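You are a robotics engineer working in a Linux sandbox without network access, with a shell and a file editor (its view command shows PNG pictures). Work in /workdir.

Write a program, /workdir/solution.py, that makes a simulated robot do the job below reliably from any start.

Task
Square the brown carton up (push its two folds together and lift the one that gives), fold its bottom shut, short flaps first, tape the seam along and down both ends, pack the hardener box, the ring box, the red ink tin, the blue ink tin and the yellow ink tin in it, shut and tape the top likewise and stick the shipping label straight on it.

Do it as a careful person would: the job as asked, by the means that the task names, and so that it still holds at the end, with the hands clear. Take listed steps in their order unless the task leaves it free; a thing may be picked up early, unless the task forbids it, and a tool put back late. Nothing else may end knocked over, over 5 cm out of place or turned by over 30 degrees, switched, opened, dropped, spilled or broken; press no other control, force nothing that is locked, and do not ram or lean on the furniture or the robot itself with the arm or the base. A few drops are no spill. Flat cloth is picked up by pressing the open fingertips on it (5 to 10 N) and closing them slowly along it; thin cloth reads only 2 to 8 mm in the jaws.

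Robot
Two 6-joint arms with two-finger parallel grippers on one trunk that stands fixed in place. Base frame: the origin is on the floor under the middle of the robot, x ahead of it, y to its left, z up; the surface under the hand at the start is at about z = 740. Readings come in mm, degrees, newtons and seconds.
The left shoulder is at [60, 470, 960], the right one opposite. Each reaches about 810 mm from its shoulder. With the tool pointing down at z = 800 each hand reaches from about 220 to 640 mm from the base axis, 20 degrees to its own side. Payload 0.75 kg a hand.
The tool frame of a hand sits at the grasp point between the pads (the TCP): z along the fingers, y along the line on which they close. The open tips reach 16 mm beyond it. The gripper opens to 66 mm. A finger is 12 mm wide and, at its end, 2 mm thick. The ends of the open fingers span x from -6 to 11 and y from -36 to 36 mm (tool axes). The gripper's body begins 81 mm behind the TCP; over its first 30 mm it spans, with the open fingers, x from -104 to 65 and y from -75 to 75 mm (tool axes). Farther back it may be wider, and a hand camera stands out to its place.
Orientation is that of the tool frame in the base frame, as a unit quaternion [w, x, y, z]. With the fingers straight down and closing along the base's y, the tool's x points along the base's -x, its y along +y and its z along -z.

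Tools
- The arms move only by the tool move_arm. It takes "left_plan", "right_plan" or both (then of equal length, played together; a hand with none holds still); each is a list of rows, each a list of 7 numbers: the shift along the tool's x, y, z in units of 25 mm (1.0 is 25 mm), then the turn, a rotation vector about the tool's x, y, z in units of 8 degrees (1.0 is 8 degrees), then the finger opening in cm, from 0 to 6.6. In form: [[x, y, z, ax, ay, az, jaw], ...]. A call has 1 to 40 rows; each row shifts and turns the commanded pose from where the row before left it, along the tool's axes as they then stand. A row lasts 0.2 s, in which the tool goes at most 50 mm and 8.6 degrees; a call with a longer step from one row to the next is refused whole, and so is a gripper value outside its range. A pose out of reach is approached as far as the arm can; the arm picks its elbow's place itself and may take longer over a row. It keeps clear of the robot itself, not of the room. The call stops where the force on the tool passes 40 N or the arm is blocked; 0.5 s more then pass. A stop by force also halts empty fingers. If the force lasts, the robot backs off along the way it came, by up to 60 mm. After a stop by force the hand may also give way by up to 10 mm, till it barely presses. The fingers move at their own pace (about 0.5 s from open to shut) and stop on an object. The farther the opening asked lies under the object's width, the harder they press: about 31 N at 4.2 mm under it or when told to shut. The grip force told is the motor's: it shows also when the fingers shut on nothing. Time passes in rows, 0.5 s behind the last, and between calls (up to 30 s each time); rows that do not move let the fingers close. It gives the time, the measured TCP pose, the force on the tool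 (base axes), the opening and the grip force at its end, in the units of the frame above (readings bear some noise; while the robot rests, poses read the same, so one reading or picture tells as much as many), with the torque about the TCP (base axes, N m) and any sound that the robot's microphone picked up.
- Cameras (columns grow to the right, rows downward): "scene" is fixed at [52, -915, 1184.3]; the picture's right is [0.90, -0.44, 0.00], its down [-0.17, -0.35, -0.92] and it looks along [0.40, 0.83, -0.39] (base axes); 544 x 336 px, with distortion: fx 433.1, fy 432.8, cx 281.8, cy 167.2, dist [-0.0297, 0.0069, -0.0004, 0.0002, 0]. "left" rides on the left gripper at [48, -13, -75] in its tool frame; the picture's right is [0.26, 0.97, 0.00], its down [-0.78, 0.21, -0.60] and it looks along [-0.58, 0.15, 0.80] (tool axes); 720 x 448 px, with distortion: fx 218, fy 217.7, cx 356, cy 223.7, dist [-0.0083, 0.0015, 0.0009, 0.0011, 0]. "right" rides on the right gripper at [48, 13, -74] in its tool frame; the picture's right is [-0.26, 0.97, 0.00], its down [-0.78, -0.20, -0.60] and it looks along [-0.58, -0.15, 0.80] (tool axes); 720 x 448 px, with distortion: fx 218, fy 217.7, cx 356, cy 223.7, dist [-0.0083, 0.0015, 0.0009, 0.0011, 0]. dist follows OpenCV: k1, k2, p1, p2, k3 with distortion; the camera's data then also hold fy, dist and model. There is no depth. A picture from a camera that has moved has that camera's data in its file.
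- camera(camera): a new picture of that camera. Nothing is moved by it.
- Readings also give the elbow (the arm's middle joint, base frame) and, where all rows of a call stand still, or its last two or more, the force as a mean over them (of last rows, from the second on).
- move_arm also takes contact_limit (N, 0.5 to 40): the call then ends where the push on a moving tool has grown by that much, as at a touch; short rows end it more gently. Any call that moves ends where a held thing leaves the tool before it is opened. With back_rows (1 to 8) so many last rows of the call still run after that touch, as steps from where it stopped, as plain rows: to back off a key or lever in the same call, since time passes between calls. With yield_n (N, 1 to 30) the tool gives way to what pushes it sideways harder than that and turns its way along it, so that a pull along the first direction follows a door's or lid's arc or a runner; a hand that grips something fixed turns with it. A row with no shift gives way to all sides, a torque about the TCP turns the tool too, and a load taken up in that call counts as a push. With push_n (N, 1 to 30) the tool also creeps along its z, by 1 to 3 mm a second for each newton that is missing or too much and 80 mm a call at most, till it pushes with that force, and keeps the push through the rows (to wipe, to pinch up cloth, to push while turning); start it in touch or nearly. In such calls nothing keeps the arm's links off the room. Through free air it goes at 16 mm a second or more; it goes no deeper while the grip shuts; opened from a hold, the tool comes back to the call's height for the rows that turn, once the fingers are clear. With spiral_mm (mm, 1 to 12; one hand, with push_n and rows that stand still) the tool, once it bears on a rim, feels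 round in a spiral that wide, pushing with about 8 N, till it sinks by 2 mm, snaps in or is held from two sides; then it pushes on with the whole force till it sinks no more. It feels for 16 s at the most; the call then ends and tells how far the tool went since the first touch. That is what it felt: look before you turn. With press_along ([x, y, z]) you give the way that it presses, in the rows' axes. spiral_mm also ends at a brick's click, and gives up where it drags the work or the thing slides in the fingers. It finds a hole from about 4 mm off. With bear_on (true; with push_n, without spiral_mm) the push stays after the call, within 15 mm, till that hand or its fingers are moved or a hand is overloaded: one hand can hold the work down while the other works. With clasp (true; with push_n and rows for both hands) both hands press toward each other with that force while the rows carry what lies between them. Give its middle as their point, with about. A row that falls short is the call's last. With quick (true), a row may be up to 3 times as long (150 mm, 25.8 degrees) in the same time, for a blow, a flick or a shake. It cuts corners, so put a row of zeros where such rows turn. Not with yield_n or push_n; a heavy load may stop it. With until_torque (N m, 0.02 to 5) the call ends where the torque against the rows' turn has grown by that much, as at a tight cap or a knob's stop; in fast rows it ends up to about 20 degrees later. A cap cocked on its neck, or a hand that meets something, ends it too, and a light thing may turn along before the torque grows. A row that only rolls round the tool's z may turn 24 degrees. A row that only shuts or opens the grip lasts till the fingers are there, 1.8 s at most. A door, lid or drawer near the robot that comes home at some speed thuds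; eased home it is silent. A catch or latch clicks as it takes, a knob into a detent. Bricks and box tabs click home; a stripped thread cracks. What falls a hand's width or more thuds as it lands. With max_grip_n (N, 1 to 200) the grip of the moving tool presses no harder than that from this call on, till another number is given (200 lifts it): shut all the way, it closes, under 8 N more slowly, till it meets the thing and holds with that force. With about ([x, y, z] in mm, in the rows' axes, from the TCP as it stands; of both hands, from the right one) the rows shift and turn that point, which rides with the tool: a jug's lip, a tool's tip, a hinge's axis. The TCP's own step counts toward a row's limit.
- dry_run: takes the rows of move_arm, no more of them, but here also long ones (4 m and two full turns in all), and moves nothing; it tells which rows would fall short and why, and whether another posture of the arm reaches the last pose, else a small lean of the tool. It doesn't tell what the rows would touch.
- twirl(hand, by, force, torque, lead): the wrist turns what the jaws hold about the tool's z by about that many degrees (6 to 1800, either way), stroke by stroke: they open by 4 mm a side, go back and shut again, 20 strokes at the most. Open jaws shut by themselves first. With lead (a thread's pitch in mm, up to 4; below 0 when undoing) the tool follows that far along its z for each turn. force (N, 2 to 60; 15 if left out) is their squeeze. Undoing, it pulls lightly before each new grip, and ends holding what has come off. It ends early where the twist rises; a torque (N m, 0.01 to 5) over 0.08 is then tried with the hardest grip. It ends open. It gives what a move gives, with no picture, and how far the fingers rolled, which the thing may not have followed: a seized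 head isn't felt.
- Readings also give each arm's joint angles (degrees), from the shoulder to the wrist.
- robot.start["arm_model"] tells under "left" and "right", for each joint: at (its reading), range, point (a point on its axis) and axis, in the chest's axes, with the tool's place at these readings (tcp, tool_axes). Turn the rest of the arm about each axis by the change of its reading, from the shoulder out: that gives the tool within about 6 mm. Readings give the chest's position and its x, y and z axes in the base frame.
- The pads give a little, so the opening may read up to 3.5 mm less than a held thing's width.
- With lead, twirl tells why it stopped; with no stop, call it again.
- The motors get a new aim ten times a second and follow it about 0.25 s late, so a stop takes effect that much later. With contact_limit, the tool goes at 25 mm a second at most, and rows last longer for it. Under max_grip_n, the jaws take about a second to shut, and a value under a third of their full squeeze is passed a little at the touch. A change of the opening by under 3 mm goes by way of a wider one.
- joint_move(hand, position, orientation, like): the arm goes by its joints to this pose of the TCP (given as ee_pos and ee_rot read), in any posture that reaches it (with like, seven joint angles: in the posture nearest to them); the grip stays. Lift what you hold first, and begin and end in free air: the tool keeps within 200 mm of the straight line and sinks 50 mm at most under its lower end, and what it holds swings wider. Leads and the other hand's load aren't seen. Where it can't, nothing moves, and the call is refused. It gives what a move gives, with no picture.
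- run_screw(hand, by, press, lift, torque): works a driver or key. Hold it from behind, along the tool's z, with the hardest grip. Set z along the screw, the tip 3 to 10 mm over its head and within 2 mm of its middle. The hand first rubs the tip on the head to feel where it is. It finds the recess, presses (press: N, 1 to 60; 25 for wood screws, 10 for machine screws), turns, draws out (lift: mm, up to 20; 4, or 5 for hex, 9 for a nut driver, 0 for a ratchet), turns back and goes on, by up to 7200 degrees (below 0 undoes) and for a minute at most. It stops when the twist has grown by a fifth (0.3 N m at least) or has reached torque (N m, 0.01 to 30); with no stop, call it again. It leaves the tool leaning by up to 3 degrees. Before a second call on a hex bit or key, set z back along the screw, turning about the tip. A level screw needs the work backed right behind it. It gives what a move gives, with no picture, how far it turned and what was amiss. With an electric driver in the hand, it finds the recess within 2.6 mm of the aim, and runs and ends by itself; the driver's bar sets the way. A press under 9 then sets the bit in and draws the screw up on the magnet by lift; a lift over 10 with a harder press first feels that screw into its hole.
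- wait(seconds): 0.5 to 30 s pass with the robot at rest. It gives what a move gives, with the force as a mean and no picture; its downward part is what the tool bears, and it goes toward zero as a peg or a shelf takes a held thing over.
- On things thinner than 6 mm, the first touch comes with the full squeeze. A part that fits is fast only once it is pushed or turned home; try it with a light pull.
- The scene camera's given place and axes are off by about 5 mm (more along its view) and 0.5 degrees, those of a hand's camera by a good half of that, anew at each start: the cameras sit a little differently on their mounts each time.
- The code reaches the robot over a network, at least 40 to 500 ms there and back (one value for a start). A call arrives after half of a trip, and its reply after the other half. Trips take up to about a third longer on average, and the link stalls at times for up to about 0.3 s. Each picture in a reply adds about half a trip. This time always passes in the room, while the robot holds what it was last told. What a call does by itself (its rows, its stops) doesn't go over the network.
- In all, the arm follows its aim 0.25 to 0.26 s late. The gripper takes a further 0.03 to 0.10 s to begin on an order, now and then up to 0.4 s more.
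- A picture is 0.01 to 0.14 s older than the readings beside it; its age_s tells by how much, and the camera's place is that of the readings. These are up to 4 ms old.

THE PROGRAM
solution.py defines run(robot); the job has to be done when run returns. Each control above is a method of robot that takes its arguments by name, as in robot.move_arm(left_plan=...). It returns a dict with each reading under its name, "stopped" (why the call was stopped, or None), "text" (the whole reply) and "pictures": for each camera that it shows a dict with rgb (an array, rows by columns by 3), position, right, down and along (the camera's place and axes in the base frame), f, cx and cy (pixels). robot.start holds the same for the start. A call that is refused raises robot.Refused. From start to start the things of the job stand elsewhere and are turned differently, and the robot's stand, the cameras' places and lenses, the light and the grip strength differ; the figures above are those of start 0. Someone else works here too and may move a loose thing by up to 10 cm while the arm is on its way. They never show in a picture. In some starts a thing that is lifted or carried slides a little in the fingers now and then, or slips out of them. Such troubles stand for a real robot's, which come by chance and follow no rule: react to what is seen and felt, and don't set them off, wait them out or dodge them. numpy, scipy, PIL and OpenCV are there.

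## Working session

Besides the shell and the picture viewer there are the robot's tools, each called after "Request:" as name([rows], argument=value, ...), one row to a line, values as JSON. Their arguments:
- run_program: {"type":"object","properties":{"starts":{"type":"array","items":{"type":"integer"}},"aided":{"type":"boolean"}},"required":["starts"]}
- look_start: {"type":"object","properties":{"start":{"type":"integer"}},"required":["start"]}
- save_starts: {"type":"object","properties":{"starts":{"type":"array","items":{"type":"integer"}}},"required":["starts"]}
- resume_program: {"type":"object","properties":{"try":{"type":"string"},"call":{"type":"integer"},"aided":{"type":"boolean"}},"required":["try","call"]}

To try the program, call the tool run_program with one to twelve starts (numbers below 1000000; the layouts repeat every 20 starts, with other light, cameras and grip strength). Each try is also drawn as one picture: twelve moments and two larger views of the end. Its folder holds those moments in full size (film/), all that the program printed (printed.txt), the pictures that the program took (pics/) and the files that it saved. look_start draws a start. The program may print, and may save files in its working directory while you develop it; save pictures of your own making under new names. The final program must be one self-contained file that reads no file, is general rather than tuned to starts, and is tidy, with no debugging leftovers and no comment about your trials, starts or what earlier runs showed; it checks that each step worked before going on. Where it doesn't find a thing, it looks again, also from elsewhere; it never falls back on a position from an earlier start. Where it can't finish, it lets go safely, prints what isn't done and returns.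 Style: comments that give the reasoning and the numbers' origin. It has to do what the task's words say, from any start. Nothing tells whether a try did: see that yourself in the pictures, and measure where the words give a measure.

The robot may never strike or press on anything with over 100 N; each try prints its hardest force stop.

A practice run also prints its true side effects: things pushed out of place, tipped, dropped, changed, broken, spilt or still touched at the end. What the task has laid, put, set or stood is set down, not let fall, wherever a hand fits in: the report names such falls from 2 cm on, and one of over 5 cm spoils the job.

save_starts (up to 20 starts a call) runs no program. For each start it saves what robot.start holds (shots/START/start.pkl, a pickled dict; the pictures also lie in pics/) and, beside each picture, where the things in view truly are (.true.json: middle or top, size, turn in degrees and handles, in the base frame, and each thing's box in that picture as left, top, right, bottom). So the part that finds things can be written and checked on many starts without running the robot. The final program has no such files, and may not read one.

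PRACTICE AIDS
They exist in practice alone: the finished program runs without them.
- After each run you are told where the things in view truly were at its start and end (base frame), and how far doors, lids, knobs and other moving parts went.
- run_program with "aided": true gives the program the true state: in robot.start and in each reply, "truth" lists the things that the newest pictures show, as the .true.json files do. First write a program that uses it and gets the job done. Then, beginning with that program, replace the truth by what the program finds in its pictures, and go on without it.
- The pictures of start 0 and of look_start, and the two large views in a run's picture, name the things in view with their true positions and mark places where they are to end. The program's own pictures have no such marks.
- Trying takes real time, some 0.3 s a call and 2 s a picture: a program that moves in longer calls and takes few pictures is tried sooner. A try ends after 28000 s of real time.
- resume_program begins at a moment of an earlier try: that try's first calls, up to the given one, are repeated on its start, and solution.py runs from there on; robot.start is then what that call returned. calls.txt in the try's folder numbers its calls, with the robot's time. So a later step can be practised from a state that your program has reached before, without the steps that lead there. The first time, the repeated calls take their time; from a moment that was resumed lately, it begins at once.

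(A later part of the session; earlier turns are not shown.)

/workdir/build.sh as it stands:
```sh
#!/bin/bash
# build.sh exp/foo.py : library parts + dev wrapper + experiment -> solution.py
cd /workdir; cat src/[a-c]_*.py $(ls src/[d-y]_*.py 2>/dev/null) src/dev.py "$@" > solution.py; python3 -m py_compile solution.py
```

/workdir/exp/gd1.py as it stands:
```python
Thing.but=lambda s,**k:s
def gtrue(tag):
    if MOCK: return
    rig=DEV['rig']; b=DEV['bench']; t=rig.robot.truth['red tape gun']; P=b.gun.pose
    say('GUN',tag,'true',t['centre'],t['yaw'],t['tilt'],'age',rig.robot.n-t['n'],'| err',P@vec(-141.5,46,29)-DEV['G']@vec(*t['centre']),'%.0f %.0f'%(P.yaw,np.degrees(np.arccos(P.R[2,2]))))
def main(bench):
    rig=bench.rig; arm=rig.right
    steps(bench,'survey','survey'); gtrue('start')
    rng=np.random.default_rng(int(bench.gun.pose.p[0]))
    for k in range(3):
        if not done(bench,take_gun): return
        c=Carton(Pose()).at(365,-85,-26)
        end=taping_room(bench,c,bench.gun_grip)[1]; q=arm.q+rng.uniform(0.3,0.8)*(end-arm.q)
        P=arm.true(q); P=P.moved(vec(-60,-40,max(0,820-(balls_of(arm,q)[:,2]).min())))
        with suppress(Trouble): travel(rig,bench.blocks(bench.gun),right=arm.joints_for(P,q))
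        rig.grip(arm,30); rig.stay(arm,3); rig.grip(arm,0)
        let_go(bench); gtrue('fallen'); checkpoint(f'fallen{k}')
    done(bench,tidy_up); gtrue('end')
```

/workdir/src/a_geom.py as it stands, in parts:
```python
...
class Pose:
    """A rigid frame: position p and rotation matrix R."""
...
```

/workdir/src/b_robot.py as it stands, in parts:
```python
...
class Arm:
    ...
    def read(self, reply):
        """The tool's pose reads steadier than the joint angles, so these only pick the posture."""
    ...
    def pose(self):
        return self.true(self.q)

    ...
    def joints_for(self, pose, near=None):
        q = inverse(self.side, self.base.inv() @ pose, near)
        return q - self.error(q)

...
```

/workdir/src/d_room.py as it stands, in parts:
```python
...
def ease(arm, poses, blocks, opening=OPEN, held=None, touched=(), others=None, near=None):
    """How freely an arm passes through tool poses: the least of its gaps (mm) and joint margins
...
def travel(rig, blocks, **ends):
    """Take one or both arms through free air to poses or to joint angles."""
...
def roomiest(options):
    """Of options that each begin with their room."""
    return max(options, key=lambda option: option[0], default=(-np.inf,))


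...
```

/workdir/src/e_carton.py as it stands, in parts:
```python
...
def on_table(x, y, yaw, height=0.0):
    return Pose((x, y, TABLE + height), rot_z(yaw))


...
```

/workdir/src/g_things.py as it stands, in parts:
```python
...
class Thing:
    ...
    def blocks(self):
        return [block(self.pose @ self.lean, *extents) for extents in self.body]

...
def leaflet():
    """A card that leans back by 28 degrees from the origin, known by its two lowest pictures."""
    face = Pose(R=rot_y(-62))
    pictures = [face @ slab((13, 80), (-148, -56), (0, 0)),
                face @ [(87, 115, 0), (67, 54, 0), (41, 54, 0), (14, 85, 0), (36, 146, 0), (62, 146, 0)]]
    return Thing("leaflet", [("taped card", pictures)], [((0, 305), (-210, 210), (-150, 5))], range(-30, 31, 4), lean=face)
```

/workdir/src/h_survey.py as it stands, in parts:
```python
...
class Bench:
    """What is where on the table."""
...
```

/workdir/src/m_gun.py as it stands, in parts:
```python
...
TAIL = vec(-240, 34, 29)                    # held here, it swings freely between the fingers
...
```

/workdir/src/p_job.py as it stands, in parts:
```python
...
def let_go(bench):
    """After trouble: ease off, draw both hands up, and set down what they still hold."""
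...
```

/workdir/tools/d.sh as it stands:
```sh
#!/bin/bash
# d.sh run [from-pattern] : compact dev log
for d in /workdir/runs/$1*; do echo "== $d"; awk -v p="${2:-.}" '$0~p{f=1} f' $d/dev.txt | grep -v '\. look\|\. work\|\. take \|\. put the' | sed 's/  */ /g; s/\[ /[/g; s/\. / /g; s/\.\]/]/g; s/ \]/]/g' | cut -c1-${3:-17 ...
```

```bash
cd /workdir; python3 - <<'E'
s=open('exp/gd1.py').read()
s=s.replace("        with suppress(Trouble): travel(rig,bench.blocks(bench.gun),right=arm.joints_for(P,q))\n","""        if k==0 and bench.leaflet.pose.p[0]>660:
            P=roomiest((min(ease(arm,[P],bench.blocks(bench.gun),22,arm.held)[0],6)+x/1000,P) for x in range(560,680,10) for yaw in (80,95,110) for P in [on_table(x,-360,yaw,35)@Pose(TAIL*(-1,-1,0))@bench.gun_grip])[1]; q=None
        with suppress(Trouble): travel(rig,bench.blocks(bench.gun),right=arm.joints_for(P,q))
""")
s=s.replace("def main(bench):","_find=Bench.find\ndef _f(b,t,**a):\n    _find(b,t,**a); gtrue('found')\nBench.find=_f\ndef main(bench):").replace("let_go(bench); gtrue('fallen');","let_go(bench);")
open('exp/gd2.py','w').write(s)
E
./build.sh exp/gd2.py
```

```text
(no output)
```

Request:
run_program(starts=[5,16,3,8], aided=true)

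```text
start 5: the program ran to its end; ended at 310 s after 109 calls; force stops 0; side effects: none; picture: runs/075_start5/film.png
truly, at the start (base frame, mm): brown carton middle [418.0, -175.0, 742.0], turned -86.0 degrees; hardener box middle [475.0, 177.0, 756.0], turned 3.0 degrees; brown carton inside top [374.0, -178.0, 823.0], turned -86.0 degrees; ring box middle [422.0, 48.0, 752.0], turned 141.0 degrees; ink tin middle [396.0, 284.0, 760.0], turned 80.0 degrees; ink tin middle [320.0, 50.0, 760.0], turned -17.0 degrees; ink tin middle [317.0, 174.0, 760.0], turned 1.0 degrees; shipping label middle [601.0, 44.0, 815.0], turned -56.0 degrees; brown carton left bottom flap middle [329.0, -151.0, 748.0], turned to 0.0 degrees (shut 90.0, open 0.0); brown carton left wall middle [416.0, -145.0, 748.0], turned to 2.0 degrees (shut 90.0, open 0.0); brown carton front bottom flap middle [327.0, -181.0, 742.0], turned to 0.0 degrees (shut 90.0, open 0.0); brown carton left top flap middle [503.0, -139.0, 748.0], turned to 0.0 degrees (shut 90.0, open 0.0); brown carton front top flap middle [509.0, -169.0, 742.0], turned to 0.0 degrees (shut 90.0, open 0.0); brown carton back bottom flap middle [338.0, -341.0, 751.0], turned to 0.0 degrees (shut 90.0, open 0.0); brown carton back wall middle [429.0, -334.0, 751.0], turned to 178.0 degrees (shut 90.0, open 0.0); brown carton right bottom flap middle [344.0, -371.0, 745.0], turned to -0.0 degrees (shut 90.0, open 0.0)
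truly, at the end (base frame, mm): brown carton middle [417.0, -175.0, 742.0], turned -86.0 degrees; hardener box middle [475.0, 177.0, 756.0], turned 3.0 degrees; brown carton inside top [373.0, -178.0, 823.0], turned -86.0 degrees; ring box middle [422.0, 48.0, 752.0], turned 141.0 degrees; ink tin middle [396.0, 284.0, 760.0], turned 80.0 degrees; ink tin middle [320.0, 50.0, 760.0], turned -17.0 degrees; ink tin middle [317.0, 174.0, 760.0], turned 1.0 degrees; shipping label middle [601.0, 44.0, 815.0], turned -56.0 degrees; red tape gun middle [530.0, -118.0, 836.0], turned 70.0 degrees; brown carton left top flap middle [502.0, -139.0, 748.0], turned to 0.4 degrees (shut 90.0, open 0.0); brown carton left wall middle [415.0, -145.0, 748.0], turned to 2.0 degrees (shut 90.0, open 0.0); brown carton front top flap middle [508.0, -169.0, 742.0], turned to -0.0 degrees (shut 90.0, open 0.0); brown carton left bottom flap middle [328.0, -151.0, 748.0], turned to 0.1 degrees (shut 90.0, open 0.0); brown carton front bottom flap middle [326.0, -181.0, 742.0], turned to 0.0 degrees (shut 90.0, open 0.0); label feeder middle [622.0, 58.0, 777.0], turned -56.0 degrees; brown carton back top flap middle [519.0, -328.0, 751.0], turned to 0.4 degrees (shut 90.0, open 0.0)
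truly, parts that move: brown carton left bottom flap turns from 90 (shut) to 0 (open) degrees: 0 at the start, 0 to 0.1 on the way, 0.1 at the end; brown carton left wall turns from 90 (shut) to 0 (open) degrees: 2 at the start, 2 to 2 on the way, 2 at the end; brown carton front bottom flap turns from 90 (shut) to 0 (open) degrees: 0 at the start, 0 to 0 on the way, 0 at the end; brown carton left top flap turns from 90 (shut) to 0 (open) degrees: 0 at the start, 0 to 0.4 on the way, 0.4 at the end; brown carton front top flap turns from 90 (shut) to 0 (open) degrees: 0 at the start, 0 to 0.1 on the way, -0 at the end; brown carton back bottom flap turns from 90 (shut) to 0 (open) degrees: 0 at the start, 0 to 0.1 on the way, 0.1 at the end; brown carton back wall turns from 90 (shut) to 0 (open) degrees: 178 at the start, 178 to 178 on the way, 178 at the end; brown carton right bottom flap turns from 90 (shut) to 0 (open) degrees: -0 at the start, -0.1 to -0 on the way, -0.1 at the end
done
solution.py:3006: RuntimeWarning: invalid value encountered in arccos
  say('GUN',tag,'true',t['centre'],t['yaw'],t['tilt'],'age',rig.robot.n-t['n'],'| err',P@vec(-141.5,46,29)-DEV['G']@vec(*t['centre']),'%.0f %.0f'%(P.yaw,np.degrees(np.arccos(P.R[2,2]))))
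Trouble: the right arm does not reach that far.
Trouble: the right arm does not reach that far.
Trouble: the right arm does not reach that far.
Trouble: the right arm does not reach that far.

start 16: the program ran to its end; ended at 272 s after 130 calls; force stops 0; side effects: none; picture: runs/075_start16/film.png
truly, at the start (base frame, mm): brown carton middle [330.0, -170.0, 742.0], turned -90.0 degrees; hardener box middle [370.0, 192.0, 756.0], turned 105.0 degrees; brown carton inside top [285.0, -170.0, 823.0], turned -90.0 degrees; ring box middle [361.0, -20.0, 752.0], turned 10.0 degrees; ink tin middle [222.0, 5.0, 760.0], turned -2.0 degrees; ink tin middle [228.0, 90.0, 760.0], turned -2.0 degrees; ink tin middle [259.0, 260.0, 760.0], turned -158.0 degrees; shipping label middle [470.0, 60.0, 815.0], turned -90.0 degrees; brown carton left wall middle [330.0, -140.0, 748.0], turned to 2.0 degrees (shut 90.0, open 0.0); brown carton left bottom flap middle [243.0, -140.0, 748.0], turned to 0.0 degrees (shut 90.0, open 0.0); brown carton left top flap middle [417.0, -140.0, 748.0], turned to 0.0 degrees (shut 90.0, open 0.0); brown carton front bottom flap middle [239.0, -170.0, 742.0], turned to 0.0 degrees (shut 90.0, open 0.0); brown carton front top flap middle [421.0, -170.0, 742.0], turned to 0.0 degrees (shut 90.0, open 0.0); label feeder middle [496.0, 60.0, 777.0], turned -90.0 degrees; brown carton back wall middle [330.0, -330.0, 751.0], turned to 178.0 degrees (shut 90.0, open 0.0); brown carton back bottom flap middle [239.0, -330.0, 751.0], turned to 0.0 degrees (shut 90.0, open 0.0)
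truly, at the end (base frame, mm): brown carton middle [331.0, -169.0, 742.0], turned -92.0 degrees; hardener box middle [370.0, 192.0, 756.0], turned 105.0 degrees; brown carton inside top [286.0, -167.0, 823.0], turned -92.0 degrees; ring box middle [361.0, -20.0, 752.0], turned 10.0 degrees; ink tin middle [222.0, 5.0, 760.0], turned -2.0 degrees; ink tin middle [228.0, 90.0, 760.0], turned -2.0 degrees; ink tin middle [259.0, 260.0, 760.0], turned -158.0 degrees; shipping label middle [470.0, 60.0, 815.0], turned -90.0 degrees; red tape gun middle [661.0, -369.0, 767.0], turned -69.0 degrees; brown carton right top flap middle [411.0, -362.0, 745.0], turned to -0.2 degrees (shut 90.0, open 0.0); brown carton back top flap middle [416.0, -332.0, 751.0], turned to 0.5 degrees (shut 90.0, open 0.0); brown carton right wall middle [324.0, -359.0, 745.0], turned to 2.0 degrees (shut 90.0, open 0.0); brown carton back wall middle [325.0, -329.0, 751.0], turned to 178.0 degrees (shut 90.0, open 0.0); carton leaflet middle [791.0, -238.0, 873.0], turned -76.0 degrees; label feeder middle [496.0, 60.0, 777.0], turned -90.0 degrees; brown carton front top flap middle [422.0, -172.0, 742.0], turned to 0.2 degrees (shut 90.0, open 0.0)
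truly, parts that move: brown carton left wall turns from 90 (shut) to 0 (open) degrees: 2 at the start, 2 to 2 on the way, 2 at the end; brown carton left bottom flap turns from 90 (shut) to 0 (open) degrees: 0 at the start, 0 to 0.1 on the way, 0.1 at the end; brown carton left top flap turns from 90 (shut) to 0 (open) degrees: 0 at the start, 0 to 0.1 on the way, 0.1 at the end; brown carton front bottom flap turns from 90 (shut) to 0 (open) degrees: 0 at the start, 0 to 0 on the way, 0 at the end; brown carton front top flap turns from 90 (shut) to 0 (open) degrees: 0 at the start, 0 to 0.2 on the way, 0.2 at the end; brown carton back wall turns from 90 (shut) to 0 (open) degrees: 178 at the start, 178 to 178 on the way, 178 at the end; brown carton back bottom flap turns from 90 (shut) to 0 (open) degrees: 0 at the start, 0 to 0.1 on the way, 0.1 at the end; brown carton back top flap turns from 90 (shut) to 0 (open) degrees: 0 at the start, 0 to 0.5 on the way, 0.5 at the end
done
Trouble: there is no room to get at the tape gun.
Trouble: there is no room to get at the tape gun.
Trouble: there is no room to get at the tape gun.
Trouble: there is no room to get at the tape gun.

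start 3: the program ran to its end; ended at 702 s after 208 calls; force stops 0; side effects: none; picture: runs/075_start3/film.png
truly, at the start (base frame, mm): brown carton middle [388.0, -225.0, 742.0], turned -77.0 degrees; hardener box middle [424.0, 220.0, 756.0], turned 122.0 degrees; brown carton inside top [344.0, -235.0, 823.0], turned -77.0 degrees; ring box middle [447.0, -31.0, 752.0], turned -15.0 degrees; ink tin middle [331.0, -44.0, 760.0], turned -61.0 degrees; ink tin middle [311.0, 73.0, 760.0], turned -17.0 degrees; ink tin middle [397.0, 89.0, 760.0], turned -13.0 degrees; shipping label middle [556.0, 157.0, 815.0], turned -74.0 degrees; brown carton left wall middle [381.0, -196.0, 748.0], turned to 2.0 degrees (shut 90.0, open 0.0); brown carton left top flap middle [466.0, -176.0, 748.0], turned to 0.0 degrees (shut 90.0, open 0.0); brown carton front top flap middle [476.0, -204.0, 742.0], turned to 0.0 degrees (shut 90.0, open 0.0); brown carton left bottom flap middle [295.0, -216.0, 748.0], turned to 0.0 degrees (shut 90.0, open 0.0); brown carton front bottom flap middle [299.0, -246.0, 742.0], turned to 0.0 degrees (shut 90.0, open 0.0); brown carton back wall middle [424.0, -381.0, 751.0], turned to 178.0 degrees (shut 90.0, open 0.0); brown carton back top flap middle [513.0, -360.0, 751.0], turned to 0.0 degrees (shut 90.0, open 0.0); brown carton back bottom flap middle [336.0, -402.0, 751.0], turned to 0.0 degrees (shut 90.0, open 0.0)
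truly, at the end (base frame, mm): brown carton middle [306.0, -230.0, 742.0], turned -101.0 degrees; hardener box middle [424.0, 220.0, 756.0], turned 122.0 degrees; brown carton inside top [262.0, -221.0, 824.0], turned -101.0 degrees; ring box middle [447.0, -31.0, 752.0], turned -15.0 degrees; ink tin middle [331.0, -44.0, 760.0], turned -61.0 degrees; ink tin middle [311.0, 73.0, 760.0], turned -17.0 degrees; ink tin middle [397.0, 89.0, 760.0], turned -13.0 degrees; shipping label middle [556.0, 157.0, 815.0], turned -74.0 degrees; red tape gun middle [503.0, -258.0, 789.0], turned 85.0 degrees; brown carton front top flap middle [396.0, -248.0, 742.0], turned to -0.7 degrees (shut 90.0, open 0.0); brown carton left top flap middle [398.0, -218.0, 749.0], turned to 1.0 degrees (shut 90.0, open 0.0); carton leaflet middle [771.0, -211.0, 873.0], turned -82.0 degrees; brown carton back top flap middle [364.0, -405.0, 752.0], turned to 0.2 degrees (shut 90.0, open 0.0); brown carton left wall middle [312.0, -201.0, 749.0], turned to 2.0 degrees (shut 90.0, open 0.0); brown carton back wall middle [275.0, -387.0, 751.0], turned to 178.0 degrees (shut 90.0, open 0.0); brown carton left bottom flap middle [227.0, -183.0, 748.0], turned to -0.0 degrees (shut 90.0, open 0.0)
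truly, parts that move: brown carton left wall turns from 90 (shut) to 0 (open) degrees: 2 at the start, 2 to 2 on the way, 2 at the end; brown carton left top flap turns from 90 (shut) to 0 (open) degrees: 0 at the start, 0 to 1 on the way, 1 at the end; brown carton front top flap turns from 90 (shut) to 0 (open) degrees: 0 at the start, -0.7 to 0.1 on the way, -0.7 at the end; brown carton left bottom flap turns from 90 (shut) to 0 (open) degrees: 0 at the start, 0 to 0 on the way, -0 at the end; brown carton front bottom flap turns from 90 (shut) to 0 (open) degrees: 0 at the start, 0 to 0.1 on the way, 0.1 at the end; brown carton back wall turns from 90 (shut) to 0 (open) degrees: 178 at the start, 178 to 178 on the way, 178 at the end; brown carton back top flap turns from 90 (shut) to 0 (open) degrees: 0 at the start, 0 to 0.6 on the way, 0.2 at the end; brown carton back bottom flap turns from 90 (shut) to 0 (open) degrees: 0 at the start, 0 to 0 on the way, 0 at the end
done
solution.py:3006: RuntimeWarning: invalid value encountered in arccos
  say('GUN',tag,'true',t['centre'],t['yaw'],t['tilt'],'age',rig.robot.n-t['n'],'| err',P@vec(-141.5,46,29)-DEV['G']@vec(*t['centre']),'%.0f %.0f'%(P.yaw,np.degrees(np.arccos(P.R[2,2]))))
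Trouble: the tape gun was not found.
Trouble: the tape gun was not found.
Trouble: the tape gun was not found.
Trouble: the tape gun was not found.

start 8: the program ran to its end; ended at 409 s after 144 calls; force stops 0; side effects: none; picture: runs/075_start8/film.png
truly, at the start (base frame, mm): brown carton middle [446.0, -192.0, 742.0], turned -73.0 degrees; hardener box middle [358.0, 187.0, 756.0], turned 148.0 degrees; brown carton inside top [404.0, -206.0, 823.0], turned -73.0 degrees; ring box middle [403.0, -2.0, 752.0], turned 42.0 degrees; ink tin middle [298.0, 9.0, 760.0], turned -1.0 degrees; ink tin middle [330.0, 94.0, 760.0], turned -4.0 degrees; ink tin middle [418.0, 90.0, 760.0], turned -13.0 degrees; shipping label middle [601.0, 41.0, 815.0], turned -124.0 degrees; brown carton back bottom flap middle [407.0, -372.0, 751.0], turned to 0.0 degrees (shut 90.0, open 0.0); brown carton back wall middle [494.0, -345.0, 751.0], turned to 178.0 degrees (shut 90.0, open 0.0); brown carton front bottom flap middle [359.0, -220.0, 742.0], turned to 0.0 degrees (shut 90.0, open 0.0); brown carton left bottom flap middle [354.0, -190.0, 748.0], turned to 0.0 degrees (shut 90.0, open 0.0); brown carton right bottom flap middle [420.0, -400.0, 745.0], turned to -0.0 degrees (shut 90.0, open 0.0); brown carton left wall middle [437.0, -164.0, 748.0], turned to 2.0 degrees (shut 90.0, open 0.0); brown carton right wall middle [503.0, -374.0, 745.0], turned to 2.0 degrees (shut 90.0, open 0.0); brown carton back top flap middle [581.0, -317.0, 751.0], turned to 0.0 degrees (shut 90.0, open 0.0)
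truly, at the end (base frame, mm): brown carton middle [422.0, -287.0, 742.0], turned -98.0 degrees; hardener box middle [358.0, 187.0, 756.0], turned 148.0 degrees; brown carton inside top [378.0, -281.0, 823.0], turned -98.0 degrees; ring box middle [403.0, -2.0, 752.0], turned 42.0 degrees; ink tin middle [298.0, 9.0, 760.0], turned -1.0 degrees; ink tin middle [330.0, 94.0, 760.0], turned -4.0 degrees; ink tin middle [418.0, 90.0, 760.0], turned -13.0 degrees; shipping label middle [601.0, 41.0, 815.0], turned -124.0 degrees; red tape gun middle [521.0, -152.0, 827.0], turned 78.0 degrees; brown carton left wall middle [426.0, -258.0, 748.0], turned to 2.0 degrees (shut 90.0, open 0.0); brown carton left top flap middle [513.0, -270.0, 748.0], turned to 0.3 degrees (shut 90.0, open 0.0); brown carton left bottom flap middle [340.0, -246.0, 748.0], turned to 0.0 degrees (shut 90.0, open 0.0); brown carton front top flap middle [513.0, -300.0, 742.0], turned to -0.0 degrees (shut 90.0, open 0.0); label feeder middle [623.0, 27.0, 777.0], turned -124.0 degrees; brown carton front bottom flap middle [332.0, -275.0, 742.0], turned to 0.3 degrees (shut 90.0, open 0.0); brown carton back wall middle [400.0, -446.0, 751.0], turned to 178.0 degrees (shut 90.0, open 0.0)
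truly, parts that move: brown carton back bottom flap turns from 90 (shut) to 0 (open) degrees: 0 at the start, 0 to 0.3 on the way, -0 at the end; brown carton back wall turns from 90 (shut) to 0 (open) degrees: 178 at the start, 178 to 178 on the way, 178 at the end; brown carton front bottom flap turns from 90 (shut) to 0 (open) degrees: 0 at the start, 0 to 0.3 on the way, 0.3 at the end; brown carton left bottom flap turns from 90 (shut) to 0 (open) degrees: 0 at the start, 0 to 0.1 on the way, 0 at the end; brown carton right bottom flap turns from 90 (shut) to 0 (open) degrees: -0 at the start, -0 to 0.4 on the way, 0.4 at the end; brown carton left wall turns from 90 (shut) to 0 (open) degrees: 2 at the start, 2 to 2 on the way, 2 at the end; brown carton right wall turns from 90 (shut) to 0 (open) degrees: 2 at the start, 2 to 2 on the way, 2 at the end; brown carton back top flap turns from 90 (shut) to 0 (open) degrees: 0 at the start, -0.4 to 0.9 on the way, 0.4 at the end
done
Trouble: the tape gun was not found.
Trouble: the right arm does not reach that far.
Trouble: the right arm does not reach that far.
Trouble: the right arm does not reach that far.
```

```bash
cd /workdir; tools/d.sh 075 'CHECKPOINT survey' 150 | grep -v 'gun options\|\. find\|gun down'
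```

```text
== /workdir/runs/075_start16
[26 67s] CHECKPOINT survey wall=105
[26 67s] GUN start true [359.0, -576.0, 769.0] 10.00 0 age 1 | err [0.1 -0.6 -1] 11 1
[29 72s]  tape gun 0.61 [2.1 1.4 0]
[39 84s]  gun in hand 0.94 [-205 33 16.2] 48.65 [147.2 30.6 144] [0 0 0]
[49 98s]  find 0.75 P[543 -495 740]z[0.0, 0.0, 1.0]y72
[49 98s] GUN found true [454.0, -618.0, 769.0] 71.00 0 age 0 | err [3.2 2.4 0] 72 0
[50 99s] CHECKPOINT fallen0 wall=125
[50 99s]  pick the tape gun up 15.00 [-33 27 94 0 59 -105]
[53 104s]  tape gun 0.62 [2.3 -2.1 0]
[67 142s]  find 0.71 P[505 -799 740]z[0.0, 0.0, 1.0]y-45
[67 142s] GUN found true [442.0, -668.0, 769.0] -45.00 0 age 0 | err [-2.2 1.9 0] -45 0
[70 149s]  tape gun 0.73 [-1.1 -0.3 0]
[79 160s]  gun in hand 0.89 [-206.2 33.3 18.2] 49.67 [144.1 32.3 148.3] [0 0 0]
[89 174s]  find 0.68 P[466 -753 740]z[0.0, 0.0, 1.0]y-69
[89 174s] GUN found true [465.0, -607.0, 769.0] -70.00 0 age 0 | err [-3.7 3.1 0] -69 0
[90 175s] CHECKPOINT fallen1 wall=174
[93 180s]  tape gun 0.74 [-1.8 -0.2 0]
[103 193s]  gun in hand 0.86 [-205.2 33.4 20.7] 51.99 [135.2 32.4 154.9] [0 0 0]
[113 205s]  find 0.41 P[504 -456 905]z[0.88, -0.02, 0.47]y-107
[115 214s]  find 0.40 P[606 -66 674]z[0.69, 0.26, 0.67]y100
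[117 223s]  find 0.41 P[643 -491 843]z[0.98, 0.18, 0.11]y-81
[119 234s]  find 0.41 P[743 -480 803]z[-0.04, -0.1, -0.99]y-73
[121 245s]  find 0.86 P[763 -476 791]z[-0.06, -0.04, -1.0]y-67
[121 245s] GUN found true [661.0, -369.0, 767.0] -69.00 176 age 0 | err [5.1 5.2 -3.1] -67 176
[122 258s] CHECKPOINT fallen2 wall=270
[122 258s]  get at the tape gun -4.60 1 [[1 -1 -0]
 [-1 -1 -0]
 [-0 0 -1]] [6 68 11 -0 111 -137]
[122 258s] TROUBLE line done tidy_up take_gun hang_gun nudge_gun best <run_path>.Trouble: there is no room to get at the tape gun
[124 261s]  get at the tape gun -4.60 1 [[1 -1 -0]
 [-1 -1 -0]
 [-0 0 -1]] [6 68 11 -0 111 -137]
[124 261s] TROUBLE line done tidy_up take_gun hang_gun nudge_gun best <run_path>.Trouble: there is no room to get at the tape gun
[126 265s]  get at the tape gun -4.60 1 [[1 -1 -0]
 [-1 -1 -0]
 [-0 0 -1]] [6 68 11 -0 111 -137]
[126 265s] TROUBLE line done tidy_up take_gun hang_gun nudge_gun best <run_path>.Trouble: there is no room to get at the tape gun
[128 269s]  get at the tape gun -4.60 1 [[1 -1 -0]
 [-1 -1 -0]
 [-0 0 -1]] [6 68 11 -0 111 -137]
[128 269s] TROUBLE line done tidy_up take_gun hang_gun nudge_gun best <run_path>.Trouble: there is no room to get at the tape gun
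[130 272s] GUN end true [661.0, -369.0, 767.0] -69.00 176 age 9 | err [5.1 5.2 -3.1] -67 176
== /workdir/runs/075_start3
[26 74s] CHECKPOINT survey wall=103
[26 74s] GUN start true [551.0, -550.0, 769.0] 13.00 0 age 1 | err [-0.9 -1.3 -1.1] 13 1
[29 79s]  tape gun 0.80 [3.5 2.3 0]
[37 92s]  gun in hand 0.82 [-199.4 33.2 21.1] 51.95 [131.2 31.2 150.9] [0 0 0]
[47 110s]  find 0.38 P[515 -274 799]z[0.06, 0.05, -1.0]y124
[49 120s]  find 0.43 P[515 -274 797]z[0.08, 0.06, -1.0]y124
[51 129s]  find 0.95 P[649 -209 740]z[0.0, 0.0, 1.0]y107
[51 129s] GUN found true [642.0, -365.0, 769.0] 106.00 0 age 2 | err [0.8 4 0] 107 0
[52 131s] CHECKPOINT fallen0 wall=147
[52 131s]  get at the tape gun 2.28 1 [[-0 -1 0]
 [-1 1 0]
 [-0 -0 -1]] [15 30 85 -1 35 -42]
[55 138s]  tape gun 0.83 [2.1 -2.3 0]
[62 158s]  find 0.69 P[606 -215 740]z[0.0, 0.0, 1.0]y113
[62 158s] GUN found true [613.0, -370.0, 769.0] 112.00 0 age 0 | err [1.8 3.6 0] 113 nan
[62 158s]  get at the tape gun 18.50 1 [[-1 -1 0]
 [-1 1 0]
 [-0 -0 -1]] [14 35 70 -0 65 -44]
[65 163s]  tape gun 0.71 [1.5 -0.5 0]
[72 183s]  find 0.61 P[541 -227 740]z[0.0, 0.0, 1.0]y124
[74 192s]  find 0.66 P[544 -226 736]z[-0.03, 0.0, 1.0]y124
[76 202s]  find 0.66 P[544 -226 735]z[-0.04, -0.0, 1.0]y124
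[78 212s]  find 0.64 P[544 -226 735]z[-0.04, -0.0, 1.0]y124
[80 223s]  find 0.64 P[544 -226 736]z[-0.03, -0.01, 1.0]y124
[80 223s] GUN found true [576.0, -377.0, 769.0] 123.00 0 age 0 | err [2.9 4.4 -3.7] 124 2
[80 223s]  get at the tape gun 19.50 1 [[-1 -1 -0]
 [-1 1 -0]
 [0 0 -1]] [14 43 57 0 90 -44]
[83 241s]  tape gun 0.65 [0.2 0.1 0]
[90 262s]  find 0.64 P[450 -259 740]z[0.0, 0.0, 1.0]y131
[92 272s]  find 0.67 P[454 -259 734]z[-0.01, -0.0, 1.0]y131
[94 281s]  find 0.72 P[453 -259 734]z[-0.01, 0.01, 1.0]y131
[94 281s] GUN found true [503.0, -404.0, 769.0] 130.00 0 age 0 | err [3 5.3 -3.4] 131 1
[94 281s]  pick the tape gun up 10.47 [-3 32 86 10 52 -139]
[97 298s]  tape gun 0.66 [2.8 1 0]
[112 341s]  find 0.73 P[647 -567 740]z[0.0, 0.0, 1.0]y15
[112 341s] GUN found true [493.0, -560.0, 769.0] 14.00 0 age 0 | err [0.2 -1.2 0] 15 0
[115 348s]  tape gun 0.72 [1.5 -0.3 0]
[125 363s]  gun in hand 0.92 [-204 33.1 20.1] 51.43 [136.2 30.8 152.7] [0 0 0]
[135 383s]  find 0.21 P[326 -168 805]z[0.62, 0.48, -0.62]y119
[137 392s]  find 0.24 P[495 -267 860]z[-0.06, 0.01, -1.0]y-55
[139 402s]  find 0.21 P[495 -266 861]z[-0.04, -0.03, -1.0]y-56
[141 414s]  find 0.18 P[360 -162 855]z[-0.65, -0.19, -0.74]y120
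[143 426s]  find 0.18 P[358 -161 854]z[-0.64, -0.19, -0.75]y119
[144 439s] CHECKPOINT fallen1 wall=429
[144 439s]  pick the tape gun up 10.20 [26 11 119 0 49 26]
[147 443s]  tape gun 0.02 [3.8 0 0]
[150 447s]  find 0.19 P[342 -152 858]z[-0.64, -0.25, -0.73]y119
[152 456s]  find 0.23 P[494 -269 860]z[-0.04, 0.04, -1.0]y-55
[154 466s]  find 0.20 P[494 -269 859]z[-0.03, 0.05, -1.0]y-56
[156 477s]  find 0.17 P[493 -271 860]z[-0.02, 0.1, -0.99]y-56
[158 489s]  find 0.17 P[361 -162 860]z[-0.69, -0.21, -0.69]y120
[158 489s] TROUBLE line done take_gun hang_gun stayed _f find <run_path>.Trouble: the tape gun was not found
[160 503s]  pick the tape gun up 10.20 [26 11 119 0 49 26]
[163 508s]  tape gun 0.02 [5.2 -0.9 0]
[166 511s]  find 0.19 P[413 -309 883]z[0.9, 0.44, -0.06]y-64
[168 521s]  find 0.25 P[495 -269 860]z[-0.06, 0.05, -1.0]y-55
[170 531s]  find 0.19 P[494 -269 860]z[-0.01, 0.04, -1.0]y-56
[172 543s]  find 0.17 P[494 -270 859]z[-0.03, 0.08, -1.0]y-55
[174 557s]  find 0.16 P[360 -161 857]z[-0.67, -0.21, -0.71]y119
[174 557s] TROUBLE line done take_gun hang_gun stayed _f find <run_path>.Trouble: the tape gun was not found
[176 572s]  pick the tape gun up 10.20 [26 11 119 0 49 26]
[179 576s]  tape gun 0.02 [4 -4.3 0]
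[182 580s]  find 0.21 P[412 -311 886]z[0.9, 0.43, -0.09]y-64
[184 590s]  find 0.22 P[494 -269 860]z[-0.04, 0.05, -1.0]y-55
[186 600s]  find 0.20 P[495 -269 860]z[-0.05, 0.05, -1.0]y-55
[188 612s]  find 0.16 P[317 -184 823]z[-0.1, 0.13, -0.99]y124
[190 624s]  find 0.16 P[360 -161 858]z[-0.67, -0.2, -0.71]y119
[190 624s] TROUBLE line done take_gun hang_gun stayed _f find <run_path>.Trouble: the tape gun was not found
[192 638s]  pick the tape gun up 10.20 [26 11 119 0 49 26]
[195 642s]  tape gun 0.02 [4.6 -1 0]
[198 646s]  find 0.19 P[490 -273 863]z[-0.0, 0.11, -0.99]y-57
[200 656s]  find 0.26 P[494 -269 861]z[-0.04, 0.05, -1.0]y-55
[202 665s]  find 0.20 P[494 -269 861]z[-0.03, 0.05, -1.0]y-55
[204 676s]  find 0.17 P[493 -270 860]z[-0.02, 0.07, -1.0]y-55
[206 688s]  find 0.17 P[361 -162 859]z[-0.68, -0.21, -0.7]y120
[206 688s] TROUBLE line done take_gun hang_gun stayed _f find <run_path>.Trouble: the tape gun was not found
== /workdir/runs/075_start5
[26 81s] CHECKPOINT survey wall=106
[26 81s] GUN start true [479.0, -566.0, 769.0] 28.00 0 age 1 | err [2.2 -2.4 -2.3] 29 2
[29 86s]  tape gun 0.70 [1.5 4.9 0]
[37 99s]  gun in hand 0.94 [-201.2 33.3 17.1] 48.49 [144.1 32.8 141.2] [0 0 0]
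[48 122s]  find 0.67 P[664 -121 740]z[0.0, 0.0, 1.0]y84
[50 130s]  find 0.67 P[664 -120 740]z[0.0, 0.0, 1.0]y84
[52 141s]  find 0.65 P[664 -121 740]z[0.0, 0.0, 1.0]y84
[54 156s]  find 0.67 P[663 -121 740]z[0.0, 0.0, 1.0]y84
[54 156s] GUN found true [597.0, -262.0, 772.0] 84.00 5 age 0 | err [6.6 2.9 -3] 84 nan
[55 167s] CHECKPOINT fallen0 wall=181
[58 172s]  tape gun 0.59 [-3.4 0.6 0]
[66 186s]  gun in hand 0.84 [-205.8 33.4 22.6] 48.98 [142.9 35.7 147.7] [0 0 0]
[76 204s]  find 0.19 P[404 -45 844]z[0.13, 0.71, 0.69]y173
[78 214s]  find 0.23 P[402 -70 892]z[0.07, 0.67, -0.74]y169
[80 224s]  find 0.21 P[406 -60 887]z[0.09, 0.66, -0.74]y168
[82 235s]  find 0.53 P[600 -2 758]z[-0.94, 0.33, 0.0]y71
[84 249s]  find 0.51 P[599 -2 758]z[-0.95, 0.32, -0.0]y71
[84 249s] GUN found true [530.0, -118.0, 836.0] 70.00 90 age 0 | err [2 4.8 2.7] 71 90
[85 263s] CHECKPOINT fallen1 wall=287
[85 263s]  get at the tape gun -0.76 1 [[1 -0 0]
 [-0 -1 0]
 [0 -0 -1]] [43 40 55 -1 75 -130]
[88 270s]  tape gun 0.43 [-1.5 0.4 0]
[89 276s] TROUBLE line done take_gun hang_gun nudge_gun move <run_path>.Trouble: the right arm does not reach that far
[91 279s]  get at the tape gun -0.76 1 [[1 -0 0]
 [-0 -1 0]
 [0 -0 -1]] [43 40 55 -1 75 -130]
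[94 280s]  tape gun 0.46 [0.6 -0 0]
[95 286s] TROUBLE line done take_gun hang_gun nudge_gun move <run_path>.Trouble: the right arm does not reach that far
[97 289s]  get at the tape gun -0.76 1 [[1 -0 0]
 [-0 -1 0]
 [0 -0 -1]] [43 40 55 -1 75 -130]
[100 291s]  tape gun 0.42 [-0.8 0.4 0]
[101 297s] TROUBLE line done take_gun hang_gun nudge_gun move <run_path>.Trouble: the right arm does not reach that far
[103 299s]  get at the tape gun -0.76 1 [[1 -0 0]
 [-0 -1 0]
 [0 -0 -1]] [43 40 55 -1 75 -130]
[106 301s]  tape gun 0.42 [0.5 -0.1 0]
[107 306s] TROUBLE line done take_gun hang_gun nudge_gun move <run_path>.Trouble: the right arm does not reach that far
== /workdir/runs/075_start8
[26 70s] CHECKPOINT survey wall=104
[26 70s] GUN start true [501.0, -585.0, 769.0] 12.00 0 age 1 | err [-1.2 -1.3 -2.2] 12 1
[29 75s]  tape gun 0.49 [0.3 -0 0]
[37 86s]  gun in hand 0.86 [-204.2 31.9 20.3] 49.32 [141.7 30.4 147.8] [0 0 0]
[45 101s] stopped: stopped in row 12 (right hand): the held thing left the tool; the commanded pose is now the measured one
[45 101s] CHECKPOINT fallen0 wall=125
[55 115s]  find 0.64 P[683 -334 740]z[0.0, 0.0, 1.0]y60
[57 125s]  find 0.58 P[682 -332 740]z[0.0, 0.0, 1.0]y61
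[59 134s]  find 0.58 P[683 -331 740]z[0.0, 0.0, 1.0]y61
[61 144s]  find 0.64 P[678 -328 737]z[0.07, -0.03, 1.0]y62
[63 156s]  find 0.64 P[677 -328 738]z[0.06, -0.03, 1.0]y62
[63 156s] GUN found true [572.0, -429.0, 772.0] 62.00 5 age 0 | err [2 0.3 -1.8] 62 4
[64 167s] CHECKPOINT fallen1 wall=195
[67 171s]  tape gun 0.49 [-0.8 2.3 0]
[77 184s]  gun in hand 0.84 [-204.4 31.7 22.1] 45.58 [150.1 30.8 139.2] [0 0 0]
[87 198s]  find 0.30 P[351 -249 932]z[0.85, -0.22, 0.48]y-124
[89 208s]  find 0.27 P[578 30 744]z[-0.26, -0.37, -0.89]y51
[91 217s]  find 0.27 P[481 -29 661]z[1.0, -0.01, -0.01]y90
[93 229s]  find 0.36 P[612 -113 681]z[0.42, 0.69, 0.59]y56
[95 241s]  find 0.23 P[588 -125 662]z[0.93, -0.1, 0.37]y48
[96 255s] CHECKPOINT fallen2 wall=297
[96 255s]  pick the tape gun up 10.20 [29 8 124 0 48 29]
[99 258s]  tape gun 0.01 [-0.4 -1.8 0]
[102 261s]  find 0.39 P[542 -14 768]z[-0.23, -0.47, -0.85]y49
[104 270s]  find 0.28 P[612 10 712]z[-0.8, 0.12, -0.59]y51
[106 279s]  find 0.27 P[484 -26 665]z[1.0, -0.0, 0.0]y90
[108 292s]  find 0.33 P[540 -78 681]z[0.95, -0.29, 0.11]y65
[110 305s]  find 0.48 P[584 -36 753]z[-0.96, 0.26, 0.01]y75
[110 305s] TROUBLE line done tidy_up take_gun hang_gun stayed _f find <run_path>.Trouble: the tape gun was not found
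[112 320s]  pick the tape gun up 10.20 [29 8 124 0 48 29]
[115 324s]  tape gun 0.00 [4.1 -5.5 0]
[118 326s]  find 0.40 P[583 -25 772]z[-0.82, 0.24, -0.52]y52
[120 336s]  find 0.27 P[575 -37 643]z[0.83, -0.15, 0.54]y47
[122 345s]  find 0.33 P[519 -38 668]z[0.99, -0.15, 0.06]y78
[124 356s]  find 0.36 P[575 -95 665]z[0.83, 0.29, 0.47]y62
[126 368s]  find 0.60 P[580 -33 753]z[-0.97, 0.23, -0.0]y77
[126 368s] GUN found true [521.0, -152.0, 827.0] 78.00 90 age 0 | err [2.4 3.7 2.2] 77 90
[126 368s]  get at the tape gun -1.38 1 [[-1 -1 -0]
 [-1 1 -0]
 [0 0 -1]] [40 52 34 1 104 4]
[129 384s]  tape gun 0.63 [-0.8 0.6 0]
[130 388s] TROUBLE line done tidy_up take_gun hang_gun nudge_gun move <run_path>.Trouble: the right arm does not reach that far
[132 390s]  get at the tape gun -1.37 1 [[-1 -1 -0]
 [-1 1 -0]
 [0 -0 -1]] [40 52 34 1 104 4]
[135 392s]  tape gun 0.64 [0.4 -0.3 0]
[136 397s] TROUBLE line done tidy_up take_gun hang_gun nudge_gun move <run_path>.Trouble: the right arm does not reach that far
[138 400s]  get at the tape gun -1.37 1 [[-1 -1 -0]
 [-1 1 -0]
 [0 0 -1]] [40 52 34 1 104 4]
[141 401s]  tape gun 0.64 [-0.1 -0.3 0]
[142 405s] TROUBLE line done tidy_up take_gun hang_gun nudge_gun move <run_path>.Trouble: the right arm does not reach that far
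[144 409s] GUN end true [521.0, -152.0, 827.0] 78.00 90 age 3 | err [1.3 4.1 2.2] 77 90
```

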